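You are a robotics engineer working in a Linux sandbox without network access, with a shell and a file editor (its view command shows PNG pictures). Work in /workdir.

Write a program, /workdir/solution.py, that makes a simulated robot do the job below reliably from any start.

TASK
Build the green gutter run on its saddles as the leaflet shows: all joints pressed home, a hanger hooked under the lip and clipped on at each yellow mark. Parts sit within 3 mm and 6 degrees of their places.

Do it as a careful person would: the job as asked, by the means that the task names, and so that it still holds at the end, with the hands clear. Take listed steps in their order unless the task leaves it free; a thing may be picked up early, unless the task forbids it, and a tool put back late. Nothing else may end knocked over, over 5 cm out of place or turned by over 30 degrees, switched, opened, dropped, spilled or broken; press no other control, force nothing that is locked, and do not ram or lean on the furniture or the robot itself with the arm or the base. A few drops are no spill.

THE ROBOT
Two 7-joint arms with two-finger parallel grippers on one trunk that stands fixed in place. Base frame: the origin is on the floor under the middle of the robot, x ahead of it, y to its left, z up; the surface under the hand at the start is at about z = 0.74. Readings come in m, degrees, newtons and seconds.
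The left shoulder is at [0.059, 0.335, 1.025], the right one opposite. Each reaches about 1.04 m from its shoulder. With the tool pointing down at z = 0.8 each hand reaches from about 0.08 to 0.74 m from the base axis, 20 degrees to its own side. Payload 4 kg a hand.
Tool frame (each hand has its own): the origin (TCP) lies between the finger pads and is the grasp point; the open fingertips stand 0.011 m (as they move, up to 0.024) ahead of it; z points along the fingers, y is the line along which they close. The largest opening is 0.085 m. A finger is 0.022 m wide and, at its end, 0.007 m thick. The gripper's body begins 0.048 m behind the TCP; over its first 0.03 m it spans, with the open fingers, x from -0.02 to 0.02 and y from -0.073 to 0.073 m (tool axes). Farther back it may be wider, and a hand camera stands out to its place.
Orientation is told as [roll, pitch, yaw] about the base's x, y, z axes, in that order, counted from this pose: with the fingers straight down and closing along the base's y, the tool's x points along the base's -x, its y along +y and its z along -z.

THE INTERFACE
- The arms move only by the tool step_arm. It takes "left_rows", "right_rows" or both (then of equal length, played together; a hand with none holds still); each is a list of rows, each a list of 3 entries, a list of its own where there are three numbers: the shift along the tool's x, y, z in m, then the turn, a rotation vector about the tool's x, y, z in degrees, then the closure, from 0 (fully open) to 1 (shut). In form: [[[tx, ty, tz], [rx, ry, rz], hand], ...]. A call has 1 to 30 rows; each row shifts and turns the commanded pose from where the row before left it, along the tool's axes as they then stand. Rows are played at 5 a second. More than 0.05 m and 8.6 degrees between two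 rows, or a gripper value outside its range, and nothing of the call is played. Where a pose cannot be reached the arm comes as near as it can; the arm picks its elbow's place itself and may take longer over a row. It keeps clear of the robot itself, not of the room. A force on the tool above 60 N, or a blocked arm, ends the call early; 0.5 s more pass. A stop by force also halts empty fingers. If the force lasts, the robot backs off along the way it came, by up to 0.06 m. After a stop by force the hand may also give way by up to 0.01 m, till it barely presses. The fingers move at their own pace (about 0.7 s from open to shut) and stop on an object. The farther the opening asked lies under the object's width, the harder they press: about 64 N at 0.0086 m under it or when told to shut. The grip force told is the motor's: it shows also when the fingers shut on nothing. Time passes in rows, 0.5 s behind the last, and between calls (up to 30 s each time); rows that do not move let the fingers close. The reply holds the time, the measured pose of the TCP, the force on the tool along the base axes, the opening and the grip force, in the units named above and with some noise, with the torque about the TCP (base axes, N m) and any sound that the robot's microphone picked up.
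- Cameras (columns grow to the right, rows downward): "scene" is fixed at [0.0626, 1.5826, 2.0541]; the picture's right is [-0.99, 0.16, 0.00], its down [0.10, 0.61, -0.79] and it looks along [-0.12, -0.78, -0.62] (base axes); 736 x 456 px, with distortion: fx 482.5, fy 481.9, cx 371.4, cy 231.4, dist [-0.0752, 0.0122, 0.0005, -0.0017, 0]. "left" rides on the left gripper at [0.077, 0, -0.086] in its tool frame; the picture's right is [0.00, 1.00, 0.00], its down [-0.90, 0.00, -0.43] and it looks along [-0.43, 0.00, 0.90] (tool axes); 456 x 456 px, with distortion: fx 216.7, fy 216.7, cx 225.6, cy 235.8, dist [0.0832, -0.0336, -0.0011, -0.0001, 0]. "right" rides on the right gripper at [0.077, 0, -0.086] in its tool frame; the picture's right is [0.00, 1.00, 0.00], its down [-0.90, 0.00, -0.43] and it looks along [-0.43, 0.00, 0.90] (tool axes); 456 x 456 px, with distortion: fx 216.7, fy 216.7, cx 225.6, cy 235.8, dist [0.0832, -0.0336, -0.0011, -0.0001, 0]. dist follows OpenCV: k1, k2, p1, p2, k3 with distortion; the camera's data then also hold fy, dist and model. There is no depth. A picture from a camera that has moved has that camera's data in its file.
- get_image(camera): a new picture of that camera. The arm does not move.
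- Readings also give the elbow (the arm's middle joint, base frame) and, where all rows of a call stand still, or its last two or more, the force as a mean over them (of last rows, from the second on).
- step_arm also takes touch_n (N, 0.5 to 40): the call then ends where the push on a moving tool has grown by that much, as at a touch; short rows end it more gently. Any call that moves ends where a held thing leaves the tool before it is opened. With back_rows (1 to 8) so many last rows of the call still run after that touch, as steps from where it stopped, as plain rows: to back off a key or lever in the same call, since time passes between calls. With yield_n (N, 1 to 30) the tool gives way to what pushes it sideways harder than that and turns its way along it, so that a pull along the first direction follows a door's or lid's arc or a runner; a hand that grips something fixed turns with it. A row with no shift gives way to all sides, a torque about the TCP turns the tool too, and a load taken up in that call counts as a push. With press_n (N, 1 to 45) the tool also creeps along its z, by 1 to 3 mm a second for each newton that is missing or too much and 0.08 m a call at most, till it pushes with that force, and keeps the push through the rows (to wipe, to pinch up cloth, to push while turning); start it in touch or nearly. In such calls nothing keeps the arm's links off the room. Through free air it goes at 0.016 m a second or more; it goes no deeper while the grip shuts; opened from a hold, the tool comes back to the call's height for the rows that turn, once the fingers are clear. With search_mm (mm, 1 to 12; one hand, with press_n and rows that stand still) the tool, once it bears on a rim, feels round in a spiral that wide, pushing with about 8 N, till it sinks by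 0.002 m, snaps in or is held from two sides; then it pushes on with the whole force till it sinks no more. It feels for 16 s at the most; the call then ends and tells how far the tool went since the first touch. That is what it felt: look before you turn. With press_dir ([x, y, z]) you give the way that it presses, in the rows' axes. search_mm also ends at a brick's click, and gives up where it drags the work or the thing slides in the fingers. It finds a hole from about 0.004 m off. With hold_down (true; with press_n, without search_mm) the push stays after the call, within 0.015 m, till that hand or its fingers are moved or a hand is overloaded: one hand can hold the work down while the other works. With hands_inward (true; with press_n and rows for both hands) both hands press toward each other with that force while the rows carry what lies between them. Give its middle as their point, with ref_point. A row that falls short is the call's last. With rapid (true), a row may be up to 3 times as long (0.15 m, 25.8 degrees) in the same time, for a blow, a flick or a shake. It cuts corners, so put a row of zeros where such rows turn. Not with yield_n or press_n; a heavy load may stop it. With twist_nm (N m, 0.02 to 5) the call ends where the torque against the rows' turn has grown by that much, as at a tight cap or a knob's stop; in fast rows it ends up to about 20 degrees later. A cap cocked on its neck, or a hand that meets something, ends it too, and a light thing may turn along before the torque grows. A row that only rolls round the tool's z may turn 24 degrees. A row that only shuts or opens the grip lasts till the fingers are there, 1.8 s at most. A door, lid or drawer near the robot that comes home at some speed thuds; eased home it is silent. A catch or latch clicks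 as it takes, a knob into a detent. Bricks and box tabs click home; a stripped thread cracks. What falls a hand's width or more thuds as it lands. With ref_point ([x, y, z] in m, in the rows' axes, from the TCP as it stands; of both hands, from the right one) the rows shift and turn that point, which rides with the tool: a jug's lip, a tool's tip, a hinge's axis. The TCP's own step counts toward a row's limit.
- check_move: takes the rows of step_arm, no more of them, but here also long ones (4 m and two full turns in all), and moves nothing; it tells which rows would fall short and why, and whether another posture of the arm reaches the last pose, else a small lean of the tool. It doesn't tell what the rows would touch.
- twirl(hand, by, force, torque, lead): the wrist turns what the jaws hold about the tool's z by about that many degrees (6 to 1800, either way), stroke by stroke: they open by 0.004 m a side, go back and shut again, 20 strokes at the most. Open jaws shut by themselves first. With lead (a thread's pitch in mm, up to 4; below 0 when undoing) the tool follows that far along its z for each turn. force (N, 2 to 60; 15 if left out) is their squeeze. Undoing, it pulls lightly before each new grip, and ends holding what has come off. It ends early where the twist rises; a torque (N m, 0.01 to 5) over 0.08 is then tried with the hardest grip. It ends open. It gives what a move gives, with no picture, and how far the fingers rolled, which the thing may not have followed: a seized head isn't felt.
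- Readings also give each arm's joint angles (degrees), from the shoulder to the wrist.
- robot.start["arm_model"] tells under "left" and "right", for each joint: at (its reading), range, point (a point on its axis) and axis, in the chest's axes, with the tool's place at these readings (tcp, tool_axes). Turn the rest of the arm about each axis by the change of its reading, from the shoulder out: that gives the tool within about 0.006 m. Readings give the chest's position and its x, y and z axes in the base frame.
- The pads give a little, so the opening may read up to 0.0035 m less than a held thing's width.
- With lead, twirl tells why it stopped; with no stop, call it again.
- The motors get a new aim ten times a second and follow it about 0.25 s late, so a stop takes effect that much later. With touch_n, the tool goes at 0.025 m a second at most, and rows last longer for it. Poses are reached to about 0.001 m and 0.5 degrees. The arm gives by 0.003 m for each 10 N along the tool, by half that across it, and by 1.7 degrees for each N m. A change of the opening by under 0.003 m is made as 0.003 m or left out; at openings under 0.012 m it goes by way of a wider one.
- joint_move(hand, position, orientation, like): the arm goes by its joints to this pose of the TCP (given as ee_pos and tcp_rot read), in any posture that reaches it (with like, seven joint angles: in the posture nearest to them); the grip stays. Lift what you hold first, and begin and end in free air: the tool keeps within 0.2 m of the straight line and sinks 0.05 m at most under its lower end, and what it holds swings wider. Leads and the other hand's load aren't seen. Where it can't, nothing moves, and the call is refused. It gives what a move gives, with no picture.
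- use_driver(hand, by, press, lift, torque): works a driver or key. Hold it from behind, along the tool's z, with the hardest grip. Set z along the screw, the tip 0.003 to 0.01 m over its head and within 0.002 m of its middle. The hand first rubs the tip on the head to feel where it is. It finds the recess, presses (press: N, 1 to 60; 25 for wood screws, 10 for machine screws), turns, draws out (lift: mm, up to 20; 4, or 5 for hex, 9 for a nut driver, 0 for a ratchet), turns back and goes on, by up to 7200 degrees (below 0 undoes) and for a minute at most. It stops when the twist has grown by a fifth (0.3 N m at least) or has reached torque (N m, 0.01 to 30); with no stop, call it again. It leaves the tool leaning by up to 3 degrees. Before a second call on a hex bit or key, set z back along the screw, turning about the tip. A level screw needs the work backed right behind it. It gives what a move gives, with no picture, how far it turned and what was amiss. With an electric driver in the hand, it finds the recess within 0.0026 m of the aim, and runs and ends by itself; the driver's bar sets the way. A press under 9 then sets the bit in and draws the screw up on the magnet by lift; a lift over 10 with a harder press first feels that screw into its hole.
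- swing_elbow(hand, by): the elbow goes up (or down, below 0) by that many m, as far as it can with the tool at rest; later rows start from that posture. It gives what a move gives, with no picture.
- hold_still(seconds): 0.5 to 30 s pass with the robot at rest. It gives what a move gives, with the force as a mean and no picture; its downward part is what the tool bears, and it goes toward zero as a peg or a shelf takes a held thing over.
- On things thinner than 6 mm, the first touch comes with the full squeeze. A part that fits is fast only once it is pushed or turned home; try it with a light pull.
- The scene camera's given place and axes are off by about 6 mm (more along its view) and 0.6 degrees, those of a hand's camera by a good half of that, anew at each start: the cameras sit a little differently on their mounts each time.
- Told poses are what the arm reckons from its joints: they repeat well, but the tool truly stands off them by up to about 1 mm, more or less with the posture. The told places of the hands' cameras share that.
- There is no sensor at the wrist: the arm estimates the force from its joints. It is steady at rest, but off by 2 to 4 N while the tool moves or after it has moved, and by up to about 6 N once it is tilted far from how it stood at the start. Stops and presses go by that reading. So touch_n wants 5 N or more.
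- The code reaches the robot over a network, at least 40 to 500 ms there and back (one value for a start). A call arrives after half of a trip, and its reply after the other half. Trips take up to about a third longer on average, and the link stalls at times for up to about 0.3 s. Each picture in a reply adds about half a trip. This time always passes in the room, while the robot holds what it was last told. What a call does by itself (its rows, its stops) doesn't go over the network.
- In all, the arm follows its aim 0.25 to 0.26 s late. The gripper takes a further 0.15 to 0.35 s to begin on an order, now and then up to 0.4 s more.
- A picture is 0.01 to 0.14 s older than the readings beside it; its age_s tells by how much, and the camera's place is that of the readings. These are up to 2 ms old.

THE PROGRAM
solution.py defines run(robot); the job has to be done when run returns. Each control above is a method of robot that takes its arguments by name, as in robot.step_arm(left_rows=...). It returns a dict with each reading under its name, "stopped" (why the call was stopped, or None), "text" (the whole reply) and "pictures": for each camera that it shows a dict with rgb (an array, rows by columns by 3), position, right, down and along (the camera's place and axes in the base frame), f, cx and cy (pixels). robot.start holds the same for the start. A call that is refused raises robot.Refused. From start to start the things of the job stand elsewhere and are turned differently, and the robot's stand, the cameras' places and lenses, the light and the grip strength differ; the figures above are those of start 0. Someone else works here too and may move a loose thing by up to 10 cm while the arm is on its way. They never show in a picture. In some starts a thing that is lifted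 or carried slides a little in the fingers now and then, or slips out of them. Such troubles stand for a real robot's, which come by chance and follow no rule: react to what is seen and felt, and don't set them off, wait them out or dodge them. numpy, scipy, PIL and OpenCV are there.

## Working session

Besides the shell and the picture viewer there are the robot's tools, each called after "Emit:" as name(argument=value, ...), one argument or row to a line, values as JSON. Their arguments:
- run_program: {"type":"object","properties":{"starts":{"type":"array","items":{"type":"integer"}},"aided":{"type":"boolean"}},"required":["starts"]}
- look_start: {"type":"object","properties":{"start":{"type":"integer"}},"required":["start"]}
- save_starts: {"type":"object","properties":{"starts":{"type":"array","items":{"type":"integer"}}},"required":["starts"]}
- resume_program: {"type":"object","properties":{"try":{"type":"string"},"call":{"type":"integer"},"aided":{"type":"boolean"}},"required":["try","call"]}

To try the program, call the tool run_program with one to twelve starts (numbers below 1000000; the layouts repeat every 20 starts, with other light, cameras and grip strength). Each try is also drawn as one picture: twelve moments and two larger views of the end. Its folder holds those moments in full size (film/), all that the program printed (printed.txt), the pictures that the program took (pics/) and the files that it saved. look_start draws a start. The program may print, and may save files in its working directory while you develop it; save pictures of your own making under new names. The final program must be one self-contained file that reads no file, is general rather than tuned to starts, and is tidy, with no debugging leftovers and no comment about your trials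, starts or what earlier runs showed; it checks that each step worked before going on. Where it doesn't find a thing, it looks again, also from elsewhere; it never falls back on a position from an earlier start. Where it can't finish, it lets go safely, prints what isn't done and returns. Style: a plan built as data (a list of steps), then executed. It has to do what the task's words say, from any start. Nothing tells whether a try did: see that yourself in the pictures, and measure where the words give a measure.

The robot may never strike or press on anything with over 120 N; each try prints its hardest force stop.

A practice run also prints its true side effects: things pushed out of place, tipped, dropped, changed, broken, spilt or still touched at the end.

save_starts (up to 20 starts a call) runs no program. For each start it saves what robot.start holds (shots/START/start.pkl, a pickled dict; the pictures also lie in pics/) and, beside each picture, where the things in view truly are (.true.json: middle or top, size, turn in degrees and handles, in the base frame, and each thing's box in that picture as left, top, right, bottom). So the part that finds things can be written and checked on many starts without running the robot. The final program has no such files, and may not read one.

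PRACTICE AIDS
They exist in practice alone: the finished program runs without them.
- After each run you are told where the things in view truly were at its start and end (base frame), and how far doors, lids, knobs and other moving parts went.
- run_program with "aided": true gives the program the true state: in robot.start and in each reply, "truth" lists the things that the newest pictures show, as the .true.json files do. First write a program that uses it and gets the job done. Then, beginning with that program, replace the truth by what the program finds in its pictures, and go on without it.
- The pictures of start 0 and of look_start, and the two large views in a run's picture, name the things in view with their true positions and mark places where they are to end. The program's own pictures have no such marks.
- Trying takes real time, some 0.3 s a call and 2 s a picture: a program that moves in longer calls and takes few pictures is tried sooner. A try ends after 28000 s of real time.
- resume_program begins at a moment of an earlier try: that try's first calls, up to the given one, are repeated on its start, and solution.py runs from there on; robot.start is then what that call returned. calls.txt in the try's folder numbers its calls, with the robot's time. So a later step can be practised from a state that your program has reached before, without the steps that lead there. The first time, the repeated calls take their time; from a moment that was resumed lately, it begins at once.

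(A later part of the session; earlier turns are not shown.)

```bash
cd /workdir; cat src/h_bench.py
```

```text
# ---------------------------------------------------------------- looking and moving

# Places looked at first, for each hand: a spot on the board, the tool's lean about x and y, and its yaw.
SURVEY = [(((-90, 220), (0, 0, 90)), ((-90, -200), (0, 0, 90))),
          (((-110, 220), (0, -12, 180)), ((-110, -200), (0, 15, 180))),
          (((-70, 300), (0, 0, 270)), ((-90, -200), (25, 0, 270))),
          (((-110, 40), (20, 0, 270)), ((-90, -400), (0, 0, 270))),
          (((-110, 40), (0, 12, 180)), ((-110, -400), (0, -12, 180))),
          (((-110, 40), (-25, 0, 90)), ((-90, -400), (-25, 0, 90)))]


class Bench:
    """What is known of the things on the board, and the ways to look at them and to move among them."""

    def __init__(self, robot):
        self.rig = Rig(robot)
        self.left, self.right = self.rig.arms
        self.board, self.long = Thing("board", board_shape()), Thing("long gutter", gutter_shape(LONG, HOLE))
        self.parts, self.run = kit(), [self.long]  # run: all that is joined together
        self.home = None  # the long gutter's place in the board's frame
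        self.marks = []  # where along the run the hangers go
        self.posted = []  # hands that stand at the run to back it
        self.misses = []  # tool poses at which a grip has failed

    @property
    def things(self):
        return [thing for thing in (self.board, self.long, *self.parts) if thing.T is not None]

    @property
    def level(self):
        return self.board.T[2, 3] + BOARD_TOP

    @property
    def off_saddles(self):
        x, _, z = (inv(self.board.T @ self.home) @ self.long.T)[:3, 3]
        return abs(z) > 1 or abs(x) > 6

    def without(self, *things):
        return [thing for thing in self.things if thing not in things]

    def named(self, name):
        return next(part for part in self.parts if part.name == name)

    # ---- moving

    def way(self, arm, goal, sag=0):
        """Up, across and down to a tool pose, no higher than the things under the way call for."""
        margin = 6 if arm.load else 16
        relief, points = Relief(self.without(arm.load), margin), arm.bulk
        a, b, ways = stance(arm.aim), stance(goal), []
        for corners in ([], [np.r_[a[0], b[1:]]], [np.r_[b[0], a[1:]]]):
            stances, height = [a, *corners, b], max(a[2], b[2])
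            for p, q in zip(stances, stances[1:]):
                for s in np.linspace(p, q, int(np.linalg.norm((q - p) * (1, 1, 0, 2, 2, 2)) / 6) + 2):
                    height = max(height, s[2] + margin + sag - relief.room(apply(from_stance(s), points)))
            ways.append((height + 8 * len(corners), [from_stance(np.r_[s[:2], height, s[3:]]) for s in stances]))
        poses = [arm.aim, *min(ways, key=lambda entry: entry[0])[1], goal]
        return [T for last, T in zip(poses, poses[1:]) if max(apart(last, T)) > 0.5] or [goal]

    def travel(self, arm, goal, sag=0):
        """Takes a hand to a tool pose in free air, after the other hand has made room.

        sag is how much lower than believed its load may hang."""
        other, goal = arm.other, arm.bent(goal)
        if not other.load and other not in self.posted and arm.sign * (goal[1, 3] - other.T[1, 3]) < 300:
            self.park(other)
        for afresh in (arm.twisted and not arm.load, True):
            if afresh:
                arm.go(at(z=max(0, self.level + 310 - arm.T[2, 3])) @ arm.aim)
                self.unwind(arm)
            try:
                arm.go(*self.way(arm, goal, sag), speed=150 if arm.load else 220)
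            finally:
                arm.note_free()
            if apart(arm.T, goal)[0] < 8 and apart(arm.T, goal)[1] < 4:
                return
            if afresh or "out of reach" not in self.rig.now["text"]:
                break
        raise Trouble(f"the {arm.side} hand does not reach its place")

    def unwind(self, arm):
        """Brings an arm to the posture in which its wrist can turn the tool freely both ways."""
        for x, y, z, lean in ((0.55, 0.22, 1.1, 15), (0.45, 0.3, 1.08, 0), (0.5, 0.35, 1.15, 0), (0.55, 0.4, 1.05, 10)):
            try:
                self.rig.call("joint_move", hand=arm.side, position=[x, arm.sign * y, z], orientation=[0, -lean, 180],
                              like=[0, 15, 0, 85, 0, 80, 0])
            except self.rig.robot.Refused:
                continue
            arm.note_free()
            return
        raise Trouble(f"the {arm.side} arm finds no way to its working posture")

    def park(self, arm):
        y, z = self.board.T[1:3, 3]
        arm.go(*self.way(arm, at(430, y - 100 + arm.sign * 450, z + 250) @ down(180)), speed=220)
        arm.note_free()

    def raise_hands(self):
        self.posted = []
        self.rig.go({arm: [at(z=max(0, self.level + 175 - arm.T[2, 3])) @ arm.aim] for arm in self.rig.arms}, speed=150)
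        for arm in self.rig.arms:
            arm.note_free()

    def withdraw(self, arm, by=70):
        arm.aim = arm.T
        arm.go(arm.aim @ at(z=-by), speed=100)
        arm.note_free()

    # ---- looking

    def viewpoint(self, arm, spot, lean_and_yaw, distance=265):
        """A tool pose, as near as can be to this lean, from which the camera has a spot amid its clear field."""
        relief = Relief(self.things, 20)
        changes = [(x, y, far) for x in range(-30, 31, 10) for y in range(-30, 31, 10) for far in range(0, 150, 15)]
        for x, y, far in sorted(changes, key=lambda change: np.hypot(*change[:2]) + change[2] / 5):
            back = -EYE - (distance + far) * vec(-0.15, 0, 0.99)
            T = from_stance(np.r_[spot, vec(x, y, 0) + lean_and_yaw]) @ at(*back)
            if arm.reaches(T) and relief.room(apply(T, hand_shape(85).cloud)) > 15:
                return T
        raise Trouble(f"the {arm.side} hand cannot look there")

    def find_board(self):
        views = list(self.rig.first_views)
        for arm in self.rig.arms:
            self.unwind(arm)
        for shift in (0, 170, -170):
            self.rig.go({arm: [at(500, arm.sign * 220 + shift, 1120) @ leaning(28)] for arm in self.rig.arms})
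            views += [self.rig.look(arm) for arm in self.rig.arms]
            search = Search(views, [], vec(250, -550, 780), vec(900, 650, 890), 5)
            if search.find([self.long, self.board], 788) > GLIMPSED:
                return
        raise Trouble("the long gutter is not in sight")

    def survey(self):
        self.find_board()
        views = {arm: [] for arm in self.rig.arms}
        for stations in SURVEY:
            self.rig.go({arm: [self.viewpoint(arm, apply(self.board.T, (*spot, BOARD_TOP)), attitude, 280)]
                         for arm, (spot, attitude) in zip(views, stations)}, pause=2)
            for arm in views:
                views[arm].append(self.rig.look(arm))
        for arm in views:
            arm.note_free()
        self.take_stock(views)
        self.inspect()  # the run's place is noted from where it is checked later, so that the views' errors cancel
        self.home = inv(self.board.T) @ self.long.T

    def take_stock(self, views):
        """Calibrates the cameras and finds everything, from each hand's views."""
        xs, ys = np.meshgrid(*(np.arange(low + 6, high - 6) for low, high in (BOARD_X, BOARD_Y)), indexing="ij")
        grid = apply(self.board.T, np.stack([xs, ys, np.full_like(xs, BOARD_TOP)], -1))
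        for arm in views:
            arm.camera.wood = np.median([view.wood_tone() for view in views[arm]], axis=0)
        level = np.mean([calibrate(arm.camera, views[arm], grid, self.level) for arm in views])
        views = sum(views.values(), [])
        heading = np.degrees(np.arctan2(self.board.T[1, 0], self.board.T[0, 0]))
        self.board.T = self.long.T = at(*self.board.T[:2, 3], level - BOARD_TOP) @ turn("z", heading)
        fit([self.long, self.board], views, [], vec(8, 8, 0.01, 0.001, 0.001, 2), reaches=(12, 9, 5, 3, 2))
        fit([self.board], views, self.things, vec(2, 2, 0.01, 0.001, 0.001, 0.5))
        if self.track_run(views) < SEEN:
            raise Trouble("the long gutter is not where it seemed to be")
        self.home = inv(self.board.T) @ self.long.T
        for cap in (part for part in self.parts if part.slot is not None):
            cap.T = self.board.T @ cap.slot
            if fit([cap], views, self.things, vec(4, 2, 1, 3, 1, 2)) < SEEN:
                cap.T = None
        search = self.search(views, self.things)
        for part in self.parts:
            if part.T is None:
                if search.find([part], self.level) > FOUND:
                    search.strike_out(part)
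                else:
                    part.T = None
        self.marks = yellow_marks(self.long, views, self.without(self.long))

    def search(self, views, known, middle=None):
        if middle is None:
            points = apply(self.board.T, self.board.shape.cloud)
            return Search(views, known, points.min(axis=0) - (30, 30, 0), points.max(axis=0) + (30, 30, 60))
        return Search(views, known, np.r_[middle[:2] - 190, self.level - 15], np.r_[middle[:2] + 190, self.level + 160])

    def place_run(self, T):
        self.long.T = T
        for part in self.run[1:]:
            part.T = T @ part.seat

    def track_run(self, views, slack=vec(1.5, 2.5, 0.01, 0.001, 0.001, 0.3), **how):
        """Corrects where the run lies, by its green parts."""
        before, green = self.long.T, [thing for thing in self.run if GREEN in thing.shape.stuff]
        agree = fit(green, views, self.things, slack, before @ at(20, -80, 0), **how)
        self.place_run(self.long.T if agree > SEEN else before)
        return agree

    def inspect(self):
        """Looks along the run, and finds it and the board anew: the run may have slid, rolled or been knocked aside."""
        views = []
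        for ys, attitude in (((150, -200), (0, -25, 180)), ((60, -340), (0, 0, 180))):
            goals = {arm: self.viewpoint(arm, apply(self.board.T, (0, y, 0)), attitude, 290)
                     for arm, y in zip(self.rig.arms, ys)}
            for arm in goals:
                if arm.sign * (arm.T[1, 3] - goals[arm.other][1, 3]) < 180:  # it stands in the other hand's way
                    self.travel(arm, goals[arm])
            self.rig.go({arm: self.way(arm, goal) for arm, goal in goals.items()})
            for arm in goals:
                arm.note_free()
                views.append(self.rig.look(arm))
        fit([self.board], views, self.things, vec(4, 6, 0.01, 0.001, 0.001, 1), reaches=(9, 5, 3, 2))
        home, tried = self.board.T @ self.home, []
        y = (inv(home) @ self.long.T)[1, 3]
        flat, free = vec(4, 6, 0.01, 0.001, 0.001, 1), vec(5, 6, 3, 1, 5, 1.5)
        for start, slack in (*((at(y=y + by), flat) for by in (0, -15, -30, -45, 15)),
                             (at(6, y, 3) @ turn("y", -6), free), (at(-6, y, 3) @ turn("y", 6), free)):
            self.place_run(home @ start)
            agree = self.track_run(views, slack)
            if slack is flat or apart(home, self.long.T)[1] > 3:
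                tried.append((agree, self.long.T))
            if agree > 0.5 and slack is flat:
                break
        if max(agree for agree, _ in tried) < SEEN:
            for guess in self.search(views, self.without(*self.run)).guesses(self.long.shape):
                self.place_run(guess)
                tried.append((self.track_run(views, vec(9, 12, 9, 5, 9, 5), reaches=(15, 12, 9, 5, 3, 2)), self.long.T))
        agree, T = max(tried, key=lambda entry: entry[0])
        self.place_run(T)
        if agree < SEEN:
            raise Trouble("the run is not seen on its saddles")
        return views

    def check_run(self):
        self.inspect()
        if self.off_saddles:
            raise Trouble("the run has been pushed off its saddles")

    def sight(self, arm):
        """Looks at what a hand holds, which may have slid in the fingers, and at the run."""
        view, part, before = self.rig.look(arm), arm.load, arm.load.T
        if arm.likeness.follow(view, part, arm.T) < 0.5:
            part.T = before
            if not part.shape.is_round or (inv(self.long.T) @ before)[2, 3] > 85:  # lower down, the back wall hides it
                raise Trouble(f"the {part.name} is not seen in the hand as it was gripped")
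        arm.held = inv(arm.T) @ part.T
        self.track_run([view])

    def sight_across(self, arm):
        """Lets the other hand look at a held cap, which the hand's own camera sees only edge on."""
        cap, other = arm.load, arm.other
        other.jaws(OPEN)
        self.travel(other, self.viewpoint(other, cap.middle, (38 * arm.sign, 0, 180), 290))
        views, before, middle = [self.rig.look(other)], cap.T, at(*cap.shape.middle)
        self.track_run(views)
        starts = [[at(z=-slide) @ before] for slide in (0, 8, 16, 24, 32)]
        if best_fit([cap], starts, views, self.things, vec(3, 0.2, 4, 2, 4, 0.2), 0.6, reaches=(9, 5, 3, 2)) < SEEN:
            cap.T = before
            raise Trouble(f"the {cap.name} is not seen in the hand")
        slide = unscrew(inv(before @ middle) @ cap.T @ middle) * (1, 0, 1, 0, 1, 0)  # the pads keep it in its plane
        cap.T = before @ middle @ screw(slide) @ inv(middle)
        arm.held = inv(arm.T) @ cap.T

    def sight_swing(self, arm):
        """Looks how far a cap that is pinched by its flared rim has swung about the fingertips."""
        cap, pivot = arm.load, at(*apply(arm.T, (0, 0, fingertip(0) - 4)))
        starts = [[pivot @ turn("z", swing) @ inv(pivot) @ cap.T] for swing in (0, 10, -10)]
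        if best_fit([cap], starts, [self.rig.look(arm)], self.things, vec(1, 2, 2, 6, 3, 6), frame=pivot,
                    reaches=(12, 9, 5, 3, 2)) > GLIMPSED:
            arm.held = inv(arm.T) @ cap.T

    def seek(self, part):
        """Looks for a part around where it was, then all over the board."""
        places = [] if part.last_seen is None else [apply(part.last_seen, part.shape.middle)]
        places += [apply(self.board.T, (-70, y, 0)) for y in (250, 30, -200, -420)]
        for place in places:
            arm = self.left if place[1] > 0 else self.right
            arm.jaws(OPEN)
            views = []
            for attitude in ((-10, 0, 270), (0, -25, 180), (0, 10, 180), (10, 0, 90)):
                self.travel(arm, self.viewpoint(arm, np.r_[place[:2], self.level], attitude, 300))
                views.append(self.rig.look(arm))
            self.track_run(views)
            search = self.search(views, self.things, place)
            tried = [(search.find([part], self.level) + 0.05, part.T)]
            if tried[0][0] < 0.5 or part.shape.is_cage:
                lying = [T for rest, _ in part.rests[1:] for T in search.guesses(part.shape, self.level, rest, 2)]
                tried.append((search.find([part], hunches=[part.last_seen, *lying]), part.T))
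            agree, part.T = max(tried, key=lambda entry: entry[0])
            alike = [other for other in self.without(part) if other.name == part.name]
            if agree > FOUND and all(np.linalg.norm(part.middle - other.middle) > 12 for other in alike):
                # A cage's rings alone seem to fit however it lies.
                if not part.shape.is_cage or search.fit_wires(part):
                    if part.shape.is_round:  # one of its grips is then level, should it lie on its side
                        part.T = spun_like(part.T, turn("y", -90))
                    return
            part.T = None
        raise Trouble(f"the {part.name} is not in sight")
```

```bash
cd /workdir; cat src/i_hands.py; grep -n "ELSE\|BLACK" src/*.py | cut -c1-160
```

```text
# ---------------------------------------------------------------- taking, carrying and laying down

STEEPEST = 60  # the most that a hand leans to turn a part over


class Handling(Bench):

    @property
    def loose(self):
        return [part for part in self.parts if part not in self.run]

    def fits(self, room, T, grip, closed=None, margin=3):
        """Whether the hand has room to come in along its fingers to a tool pose, and to shut there."""
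        for width, back in (closed or grip.width, 0), *((grip.opening, back) for back in (0, 15, 30, 50, 75, 110, 160)):
            points = apply(T @ at(z=-back), hand_shape(round(width)).cloud)
            if points[:, 2].min() < self.level - 10 or room.touches(points, 2.5 if closed else margin):
                return False
        return apply(inv(self.board.T), points)[:, 0].max() < 200

    def shun(self, T):
        """A cost that keeps a grip that has failed from being tried again at once."""
        return 40 * sum(far < 10 and angle < 20 for far, angle in (apart(T, miss) for miss in self.misses))

    def choose(self, parts, arms, places):
        """A part, hand and grip with room to take the part and reach to bring it to these places on the run."""
        options = []
        for part in parts:
            for rank, grip in enumerate(part.grips):
                for twin in part.twins(15):
                    T = twin @ grip.tool
                    poses = [T, T @ at(z=-50), *(self.long.T @ place @ grip.tool for place in places)]
                    cost = rank + sum(apart(T, poses[-1])) / 30 + self.shun(T)
                    options += [(cost + max(map(arm.stretch, poses)) / 30, part, twin, arm, grip)
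                                for arm in arms if lean_of(T) < 50 and all(map(arm.reaches, poses))]
        rooms = {part: Room(self.without(part)) for part in parts}
        for margin in (20, 12, 3) if parts[0].shape.is_cage else (3,):  # with room to spare, it can be carried low
            for _, part, twin, arm, grip in sorted(options, key=lambda option: option[0]):
                if self.fits(rooms[part], twin @ grip.tool, grip, margin=margin):
                    part.T = twin
                    return part, arm, grip
        return None

    def above(self, T):
        """The tool pose, back along the fingers, at which the open hand is over everything."""
        relief, points = Relief(self.things, 8), hand_shape(85).cloud
        poses = [T @ at(z=-back) for back in range(45, 250, 15)]
        return next((B for B in poses if relief.room(apply(B, points)) > 12), poses[-1])

    def look_again(self, part, arm, grip):
        """Brings the hand over a part for a last look. Returns False if the part is no longer where it was."""
        arm.jaws(OPEN)
        before, views = part.T, []
        normal = part.T[:3, 1] * -np.sign(part.shape.middle[1])
        attitudes = [None, (0, -25, 180)]
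        if part.slot is not None and abs(normal[2]) < 0.5:  # from above, a standing cap is seen only edge on
            attitudes = [(lean * normal[1], -lean * normal[0], 180) for lean in (-30, 30)]
        for attitude in attitudes:
            over = self.viewpoint(arm, part.middle, attitude, 190) if attitude else self.above(part.T @ grip.tool)
            self.travel(arm, over)
            views.append(self.rig.look(arm))
            if fit([part], views, self.things, vec(4, 4, 0.1, 0.3, 0.3, 4), reaches=(9, 5, 3, 2)) > SEEN:
                if part.shape.is_round:
                    part.T = spun_like(part.T, before)
                return part.shape.gap(before, part.T) < 5
            part.T = before
        self.misses.append(part.T @ grip.tool)
        part.lose()
        return False

    def pick(self, part, arm, grip):
        """Grips a part. Returns False if it is no longer where it was."""
        if not self.look_again(part, arm, grip):
            return False
        T = part.T @ grip.tool
        if apart(arm.T, T)[1] > 8 or np.hypot(*(inv(T) @ arm.T)[:2, 3]) > 15:
            self.travel(arm, self.above(T))
        arm.jaws(grip.opening)
        arm.settle(T @ at(z=-42), speed=80)
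        self.grasp(part, arm, grip, T, blocked=arm.go(T, touch_n=14, may_stop=True))
        self.lift_off(arm)
        return True

    def grasp(self, part, arm, grip, T, blocked=None):
        """Shuts the fingers on a part, with the tool at this pose, and checks by their opening that they have it."""
        if not blocked:
            arm.jaws(grip.shut)
        if blocked or abs(arm.width - grip.width) > (3.5 if grip.width > 2 else 1.7) or arm.width < 0.8:
            arm.jaws(grip.opening)
            self.misses.append(T)
            part.lose()
            raise Trouble(f"the fingers missed the {part.name}")
        off = unscrew(inv(arm.T) @ T) * (1, 0, 1, 0, 1, 0)  # the pads centre the part and turn it square to them
        arm.load, arm.grip, arm.held, arm.likeness = part, grip, screw(off) @ inv(grip.tool), None
        part.T, arm.trail = arm.T @ arm.held, []

    def draw_in(self, arm):
        """Moves a part that has just been gripped at the board's edge inward, so that it cannot topple off there."""
        part, relief = arm.load, Relief(self.without(arm.load), 4)
        middle = apply(inv(self.board.T), part.middle)[:2]
        inward = self.board.T[:3, :2] @ (middle.clip(*np.transpose([BOARD_X, BOARD_Y]) + [[32], [-32]]) - middle)
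        for shift in (share * inward for share in (1, 0.8, 0.6, 0.4)):
            if np.linalg.norm(shift) > 3 and relief.room(apply(at(*shift) @ arm.T, arm.bulk)) > -3:
                lifted = at(z=3) @ arm.aim  # dragged by its foot, it would tilt between the pads
                arm.go(lifted, at(*shift) @ lifted, touch_n=11, may_stop=True)
                return

    def draw_out(self, arm):
        """Slides a part that has just been gripped out from under whatever overhangs it."""
        others = self.without(arm.load) if arm.load.slot is None else self.without(arm.load, self.board)
        room, points = Room(others), apply(arm.T, arm.bulk[::2])

        def scrape(shift):
            aside = np.linspace((0, 0, 7), (*shift, 7), int(np.linalg.norm(shift) / 3) + 2)
            path = np.r_[aside, np.linspace((*shift, 7), (*shift, 140), 45)]
            return np.sum((4 - room.distances(points + path[:, None], 4).min(axis=0)) ** 2) + np.linalg.norm(shift) / 2

        if scrape((0, 0)) > 4:
            x, y = self.long.T[:2, :2].T
            shifts = [far * (np.cos(a) * x + np.sin(a) * y) for far in (0, 8, 20, 36, 45, 80)
                      for a in np.arange(8 if far else 1) * np.pi / 4]
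            arm.go(at(z=7) @ arm.aim, at(*min(shifts, key=scrape), 7) @ arm.aim, speed=40)

    def lift_off(self, arm):
        """Notes how a part just gripped looks in the hand: before it can slide, unless it is hidden there."""

        def in_view(lift):
            eye = apply(arm.T, EYE)
            rays = apply(arm.load.T, arm.load.shape.cloud[::5]) - eye
            return np.mean(cast(eye + (0, 0, lift), rays, self.without(arm.load))[1] < 0.95) < 0.15

        wanted = arm.load.slot is None  # a cap is looked at by the other hand
        if wanted and in_view(0):
            arm.likeness = Likeness(self.rig.look(arm), arm.load)
        self.draw_in(arm)
        self.draw_out(arm)
        if wanted and arm.likeness is None:
            arm.go(at(z=next(filter(in_view, range(0, 120, 10)), 120) + 10) @ arm.aim, speed=100)
            arm.likeness = Likeness(self.rig.look(arm), arm.load)
        arm.trail = []

    def take(self, parts, arms, places):
        """Takes one of these parts so that it can be brought to these places; returns the hand that has it."""
        for _ in range(10):
            for part in parts:
                if part.T is None:
                    self.seek(part)
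            choice = self.choose(parts, arms, places)
            if choice is None:
                self.free_up(parts[0])
            elif self.pick(*choice):
                return choice[1]
        raise Trouble(f"the {parts[0].name} cannot be taken")

    def tool_for(self, arm, place):
        """The tool pose that has the held part at this place in the long gutter's frame."""
        return self.long.T @ place @ inv(arm.held)

    def bring(self, arm, place):
        """Carries the held part to a place by the run, and sets it there by sight."""
        self.travel(arm, self.tool_for(arm, place))
        self.aim_at(arm, place)

    def aim_at(self, arm, place):
        for _ in range(3):
            self.sight(arm)
            off = arm.load.shape.gap(arm.load.T, self.long.T @ place)
            arm.aim = arm.T
            arm.settle(self.tool_for(arm, place), speed=30, spin=10)
            if off < 3:
                break
        arm.tare()

    def let_go(self, arm, opening=None):
        arm.load = None
        arm.jaws(opening or arm.grip.opening)

    def hold(self, arm, grips):
        """Takes hold of the run with the first of these grips that the hand can reach."""
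        room = Room(self.things)
        grip = next((grip for grip in grips if arm.reaches(at(z=60) @ self.long.T @ grip.tool)
                     and self.fits(room, self.long.T @ grip.tool, grip, grip.width + 12)), None)
        if grip is None:
            raise Trouble(f"the {arm.side} hand finds no hold on the run")
        arm.jaws(grip.opening)
        self.travel(arm, self.above(self.long.T @ grip.tool))
        arm.settle(self.long.T @ grip.tool @ at(z=-48), speed=80)
        if arm.go(self.long.T @ grip.tool, touch_n=14, may_stop=True):
            raise Trouble("the fingers met something at the run")
        arm.jaws(0)
        arm.tare()
        self.posted.append(arm)

    def hold_run(self, arm):
        """Takes hold of the run toward the hand's own end: by the back wall, or else by the cap."""
        whole, cap = self.named("short gutter") in self.run, self.named(f"{arm.side} cap")
        left_ys, right_ys = ((70, 0, -30), (-310, -225)) if whole else ((140, 70, 0), (-95,))
        grips = wall_grips(left_ys if arm is self.left else right_ys)
        self.hold(arm, grips + (cap_grips(cap) if cap in self.run else []))

    def draw_to(self, goals, within):
        """Takes the hands that hold the run to these poses, making up for how far the arms give."""
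        for _ in range(5):
            for arm in goals:
                arm.aim = arm.T
            self.rig.go({arm: [T] for arm, T in goals.items()}, speed=15, spin=10, pause=2)
            if max(apart(arm.T, T)[0] for arm, T in goals.items()) < within:
                break

    def release_run(self):
        for arm in self.posted:
            arm.jaws(arm.width + 16)
        for arm in self.posted:
            self.withdraw(arm)
            arm.jaws(OPEN)
        self.posted = []

    # ---- laying down and turning over

    def free_spots(self, part):
        """The roomiest places on the board's front strip."""
        points = np.concatenate([apply(inv(self.board.T) @ thing.T, thing.shape.cloud) for thing in self.without(part)])
        spots = np.array([(x, y) for x in (-165, -150, -180) for y in range(-480, 290, 15)], float)
        room = cKDTree(points[points[:, 2] > BOARD_TOP + 3, :2]).query(spots)[0].clip(None, 90)
        far = np.abs(spots - (-165, apply(inv(self.board.T), part.middle)[1])) @ (0.7, 0.04)
        chosen = []
        for spot in spots[np.argsort(far - room)]:
            if len(chosen) < 7 and all(np.linalg.norm(spot - other) > 40 for other in chosen):
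                chosen.append(spot)
        return chosen

    def restings(self, part, tool):
        """The ways to hold a part so that it falls into one of its rests when let go, as cost and orientation.

        tool is the tool's pose in the part's frame. The orientation is None for a cap's slot."""
        for rank, (rest, basin) in enumerate(part.rests):
            lean, axis = lean_of(rest @ tool), unit(np.cross((0, 0, -1), (rest @ tool)[:3, 2]))
            for tilt in {max(lean - most, 0) for most in (45, STEEPEST)}:
                for heading in (0, 30, -30, 60, -60, 90, -90, 135, -135, 180) if tilt <= basin else ():
                    cost = 150 * rank + 1.5 * tilt + (lean - tilt) / 2 + abs(heading) / 5
                    if part.slot is None or rank:
                        yield cost, turn("z", heading) @ screw(np.r_[0, 0, 0, -np.radians(tilt) * axis]) @ rest
                    elif heading == 0:
                        yield cost, None

    def landing(self, part, arm, grip, orientation, spots, room):
        """The tool pose with which a hand can lay a part down in this orientation, if there is one."""
        if orientation is None:
            places = [self.board.T @ at(x) @ part.slot for x in (0, -45, 30)]
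        else:
            middle, low = apply(orientation, part.shape.middle), apply(orientation, part.shape.cloud)[:, 2].min()
            places = [self.board.T @ at(*(spot - middle[:2]), BOARD_TOP - low) @ orientation for spot in spots]
        for place in places:
            T, points = place @ grip.tool, apply(place, part.shape.cloud[::3])
            if (arm.reaches(T) and arm.reaches(T @ at(z=-70)) and arm.reaches(at(z=60) @ T)
                    and (orientation is None or not room.touches(points + (0, 0, 13), 12))
                    and self.fits(room, T, grip)):
                return T
        return None

    def set_down(self, arm, T):
        """Lowers the held part till the board bears it, feeling for the gap of a slot, and lets go."""
        part, place = arm.load, T @ arm.held
        standing = part.slot is not None and place[2, 2] > 0.9
        self.travel(arm, at(z=55) @ T, sag=35)
        if standing and arm.grip not in part.grips:
            self.sight_swing(arm)
            T = place @ inv(arm.held)
            arm.settle(at(z=30) @ T, speed=60)
        arm.go(at(z=-2) @ T, touch_n=7, may_stop=True)
        if standing and arm.T[2, 3] > T[2, 3] + 9:
            arm.feel_for_gap()
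        arm.go(arm.T, speed=20)
        self.let_go(arm)
        part.lose()
        self.withdraw(arm, 90)

    def put_down(self, arm):
        """Lays down what a hand holds, as well as its grip allows."""
        part, spots, room = arm.load, self.free_spots(arm.load), Room(self.without(arm.load))
        grip = Grip(inv(arm.held), arm.grip.opening, arm.grip.shut, arm.grip.width)
        as_held = inv(self.board.T) @ pose(rotation=part.T[:3, :3])
        for _, orientation in [*sorted(self.restings(part, grip.tool), key=lambda entry: entry[0]), (0, as_held)]:
            T = self.landing(part, arm, grip, orientation, spots, room)
            if T is not None:
                return self.set_down(arm, T)
        return self.set_down(arm, at(z=-Relief(self.without(part)).room(apply(arm.T, arm.bulk))) @ arm.T)

    def relay(self, part):
        """Takes a part any way it can be taken and lays it down in a better way. Returns False if there is none."""
        room, whole_room, spots = Room(self.without(part)), Room(self.things), self.free_spots(part)
        options = [(cost + lean_of(T) / 2 + grip.weakness(part.shape) + self.shun(T), twin, grip, orientation)
                   for twin in part.twins(45) for grip in part.pinches for T in [twin @ grip.tool]
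                   if lean_of(T) <= STEEPEST and grip.weakness(part.shape) < 90
                   for cost, orientation in self.restings(part, grip.tool)]
        free = {}
        for _, twin, grip, orientation in sorted(options, key=lambda option: option[0]):
            T, key = twin @ grip.tool, (id(twin), grip)
            for arm in sorted(self.rig.arms, key=lambda arm: -arm.sign * T[1, 3]):
                if not (arm.reaches(T) and arm.reaches(T @ at(z=-70))):
                    continue
                if key not in free:
                    free[key] = self.fits(room, T, grip) and self.fits(whole_room, T, grip, grip.width + 8)
                landing = self.landing(part, arm, grip, orientation, spots, room) if free[key] else None
                if landing is not None and arm.can_pass(at(z=120) @ T, T, at(z=60) @ T, at(z=60) @ landing, landing):
                    part.T = twin
                    if self.pick(part, arm, grip):
                        self.set_down(arm, landing @ inv(grip.tool) @ inv(arm.held))
                    return True
        return False

    def nudge(self, part):
        """Moves a part that lies in the gutter to the middle between two hangers. Returns False if it lies elsewhere.

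        The fingertips push it from behind, or where a hanger leaves no room for that, draw it along from above."""
        x, y, z = apply(inv(self.long.T), part.middle)
        if len(self.marks) < 3 or abs(x) > 60 or z < 0:
            return False
        gap = int(y > self.marks[1])
        arm = self.left if gap else self.right
        goal, room = np.mean(self.marks[gap:gap + 2]), np.diff(self.marks)[gap] / 2 - 32
        side, on_top = np.sign(y - goal), abs(y - goal) + 38 > room
        start = vec(np.clip(x, -5, 22), goal + side * min(abs(y - goal) + 55, room), 0)
        T = self.long.T @ at(*start) @ at(z=24 + fingertip(20)) @ down(270)
        self.hold_run(arm.other)
        arm.jaws(20)
        self.travel(arm, self.above(T))
        arm.settle(at(z=45) @ T, speed=80)
        on_top &= bool(arm.go(T, touch_n=6, may_stop=True))
        way = self.long.T[:3, :3] @ (vec(HOLE[0], goal + side * (-5 if on_top else 38), 0) - start)
        arm.go(at(*way) @ arm.aim, speed=20, may_stop=True, **({"press_n": 8} if on_top else {"touch_n": 14}))
        self.withdraw(arm, 90)
        self.release_run()
        part.lose()
        return True

    def free_up(self, part):
        """Lays a part so that it can be taken, or else moves a neighbour out of the way."""
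        room = Room([part])
        near = [other for other in self.loose if other is part or other.T is not None and other.slot is None
                and room.touches(apply(other.T, other.shape.cloud), 70)]
        for other in sorted(near, key=lambda other: np.linalg.norm(other.middle - part.middle)):
            if self.relay(other) or self.nudge(other):
                self.check_run()
                if other.T is None:
                    self.seek(other)
                return
        raise Trouble(f"there is no way to take the {part.name}")
src/b_shapes.py:4:WOOD, GREEN, GREY, METAL, WIRE, WHITE, BLACK, YELLOW, HAND, ELSE = range(10)
src/b_shapes.py:121:    bolt = lathe([(0, -2.75), (3.4, -2.75), (3.4, 2.75), (1.9, 2.75), (1.9, 85), (0, 85)], BLACK, 8)
src/d_fit.py:24:    stuff, depth, owner = np.full(len(rays), ELSE), np.full(len(rays), np.inf, np.float32), np.full(len(rays), -1)
src/e_search.py:4:KINDS = ((WIRE,), (GREEN,), (GREY,), (METAL, WIRE, WHITE), (BLACK, HAND))  # stuffs that look alike
```

```bash
cd /workdir; grep -n "\[stuff\|stuff\]\|KINDS" src/*.py | cut -c1-170; sed -i 's/^WOOD, GREEN, GREY, METAL, WIRE, WHITE, BLACK, YELLOW, HAND, ELSE = range(10)/WOOD, GREEN, GREY, METAL, WIRE, WHITE, BLACK, HAND, ELSE = range(9)/' src/b_shapes.py; grep -n "#" src/c_camera.py src/d_fit.py src/e_search.py src/f_robot.py src/g_parts.py | grep -v "DEV\|-----" | sed 's/.*# //' | cut -c1-130; ./build.sh final; grep -n -B3 -A1 "^# -----" solution.py | grep -v "^--" | cut -c1-60 | head -70
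```

```text
src/e_search.py:4:KINDS = ((WIRE,), (GREEN,), (GREY,), (METAL, WIRE, WHITE), (BLACK, HAND))  # stuffs that look alike
src/e_search.py:5:KIND = np.array([next((k for k, kind in enumerate(KINDS) if stuff in kind), -1) for stuff in range(len(TONE))])
src/e_search.py:34:        total, count = np.zeros((*cells.shape[:3], len(KINDS)), np.float32), np.zeros(cells.shape[:3], np.float32)
src/e_search.py:40:            like = np.stack([odds[..., kind].sum(axis=-1) / odds.sum(axis=-1) for kind in KINDS], -1)
src/e_search.py:42:            told = cv2.dilate(np.float32(np.dstack([np.isin(stuff, kind) for kind in KINDS])), np.ones((3, 3)))
src/h_bench.py:190:        before, green = self.long.T, [thing for thing in self.run if GREEN in thing.shape.stuff]
light, warm, green
wood is dark in it, wire light
how full of thin light lines it is
Usual tone of each stuff next to the board's wood (light, warm, green), and its spread.
what lies flat on wood is seen in front of it
rings count only on a mesh
much of a ring is always lost in the mesh
it may have turned as well
stuffs that look alike
unlike the rings, the bars are too fine to see
a hand's camera in its tool frame
the poses it has passed since it was last in free air
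the part in the hand, how it was gripped, and how it looked
that part's pose in the tool frame
they may have caught it again
how often a joint has been heard to go home, and to come apart
the share of a thing's edges that must agree with a picture
the same, where nothing else tells that it is there
the same, where the camera's place is known only roughly or little of the thing is in view
the tool's pose in the part's frame
on the way in
what is asked of the jaws to hold it
what they then read
its place in the long gutter's frame
those with which it is put on the run, the best first
those with which it can be turned over or moved aside
how it may be laid down, the best first, each with the tilt from which it falls into that
a cap's place in the board's frame: it stands only there
unknown until it is found
its pose before it was lost
21-    """Something did not go as planned."""
22-
23-
24:# -------------------------------------------------------
25-
88-    return screw(np.r_[s[:3], np.radians(s[3:5]), 0]) @ d
89-
90-
91:# -------------------------------------------------------
92-
263-                 box(-30, 30, -37, 37, -100, -78, HAND),
264-                 box(-55, -30, -16, 16, -120, -82, HAND)
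265-
266:# ------------------------------------------------------
267-
404-    return level
405-
406-
407:# ------------------------------------------------------
408-
650-        part.T = tool @ move(best) @ inv(tool) @ part.T
651-        return match(best)
652-
653:# ------------------------------------------------------
654-
789-            self.field[:, x, y, z] = self.field[:, x, y,
790-
791-
792:# ------------------------------------------------------
793-
1022-        return View(picture, arm.camera, [a.hand for a 
1023-
1024-
1025:# -----------------------------------------------------
1026-
1130-    return T @ turn("z", np.degrees(np.arctan2(x[1], x[
1131-
1132-
1133:# -----------------------------------------------------
1134-
1425-        raise Trouble(f"the {part.name} is not in sight
1426-
1427-
1428:# -----------------------------------------------------
1429-
1773-                return
1774-        raise Trouble(f"there is no way to take the {pa
1775-
1776:# -----------------------------------------------------
1777-
```

```bash
cd /workdir; grep -n "TONE\b" src/*.py | cut -c1-150; grep -n -A8 "^# Usual tone" src/*.py | cut -c1-170; cat build.sh
```

```text
src/d_fit.py:5:TONE = np.array([(-0.1, 0, 0), (-0.75, -0.5, 0.21), (-0.48, -0.5, -0.08), (0.25, -0.46, -0.06), (-0.1, -0.33, -0.05),
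src/d_fit.py:63:        sharp = np.linalg.norm((TONE[b] - TONE[a]) / np.hypot(SPREAD[a], SPREAD[b]), axis=1) > 1.3
src/d_fit.py:79:        gap = TONE[b] - TONE[a]
src/d_fit.py:83:        level = np.einsum("nsk,nk->ns", tones - TONE[a][:, None], axis).clip(-0.3, 1.3)
src/e_search.py:5:KIND = np.array([next((k for k, kind in enumerate(KINDS) if stuff in kind), -1) for stuff in range(len(TONE))])
src/e_search.py:38:            unlike = np.sum(((view.tones[:, :, None] - TONE) / SPREAD) ** 2, axis=-1)
src/d_fit.py:4:# Usual tone of each stuff next to the board's wood (light, warm, green), and its spread.
src/d_fit.py-5-TONE = np.array([(-0.1, 0, 0), (-0.75, -0.5, 0.21), (-0.48, -0.5, -0.08), (0.25, -0.46, -0.06), (-0.1, -0.33, -0.05),
src/d_fit.py-6-                 (0.2, -0.42, -0.06), (-1.1, -0.42, -0.06), (0, -0.15, 0.08), (-1.15, -0.46, -0.07),
src/d_fit.py-7-                 (-0.15, -0.43, -0.06)])
src/d_fit.py-8-SPREAD = np.array([(0.3, 0.06, 0.015), (0.4, 0.2, 0.05), (0.25, 0.07, 0.015), (0.3, 0.07, 0.015), (0.3, 0.1, 0.02),
src/d_fit.py-9-                   (0.35, 0.06, 0.015), (0.35, 0.1, 0.03), (0.3, 0.1, 0.03), (0.25, 0.08, 0.02), (1.0, 0.1, 0.03)])
src/d_fit.py-10-
src/d_fit.py-11-
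src/d_fit.py-12-class Thing:
#!/bin/bash
cd /workdir
if [ "$1" = final ]; then cat src/[a-y]_*.py | grep -v "# DEV" > solution.py
else (cat src/[a-y]_*.py; echo "STEPS_LOGGED='survey find_board read_marks centre_run take seek squeeze press_down relay nudge recover put_down free_up hold inspect set_down'.split()"; cat dev/hooks.py; [ -n "$1" ] && cat $1) > solution.py; fi
python3 -m py_compile solution.py
```

```bash
cd /workdir; cp dev/src_120/b_shapes.py src/b_shapes.py; for f in src/b_shapes.py src/d_fit.py src/i_hands.py; do echo >> $f; done; ./build.sh final; diff solution.py dev/final_120.py; cp solution.py dev/final_121.py; rm -rf dev/src_121; cp -r src dev/src_121; df -h /workdir | tail -1
```

```text
266d265
< 
654d652
< 
1777d1774
< 
/dev/vda        252G  9.0G   73G  12% /
```

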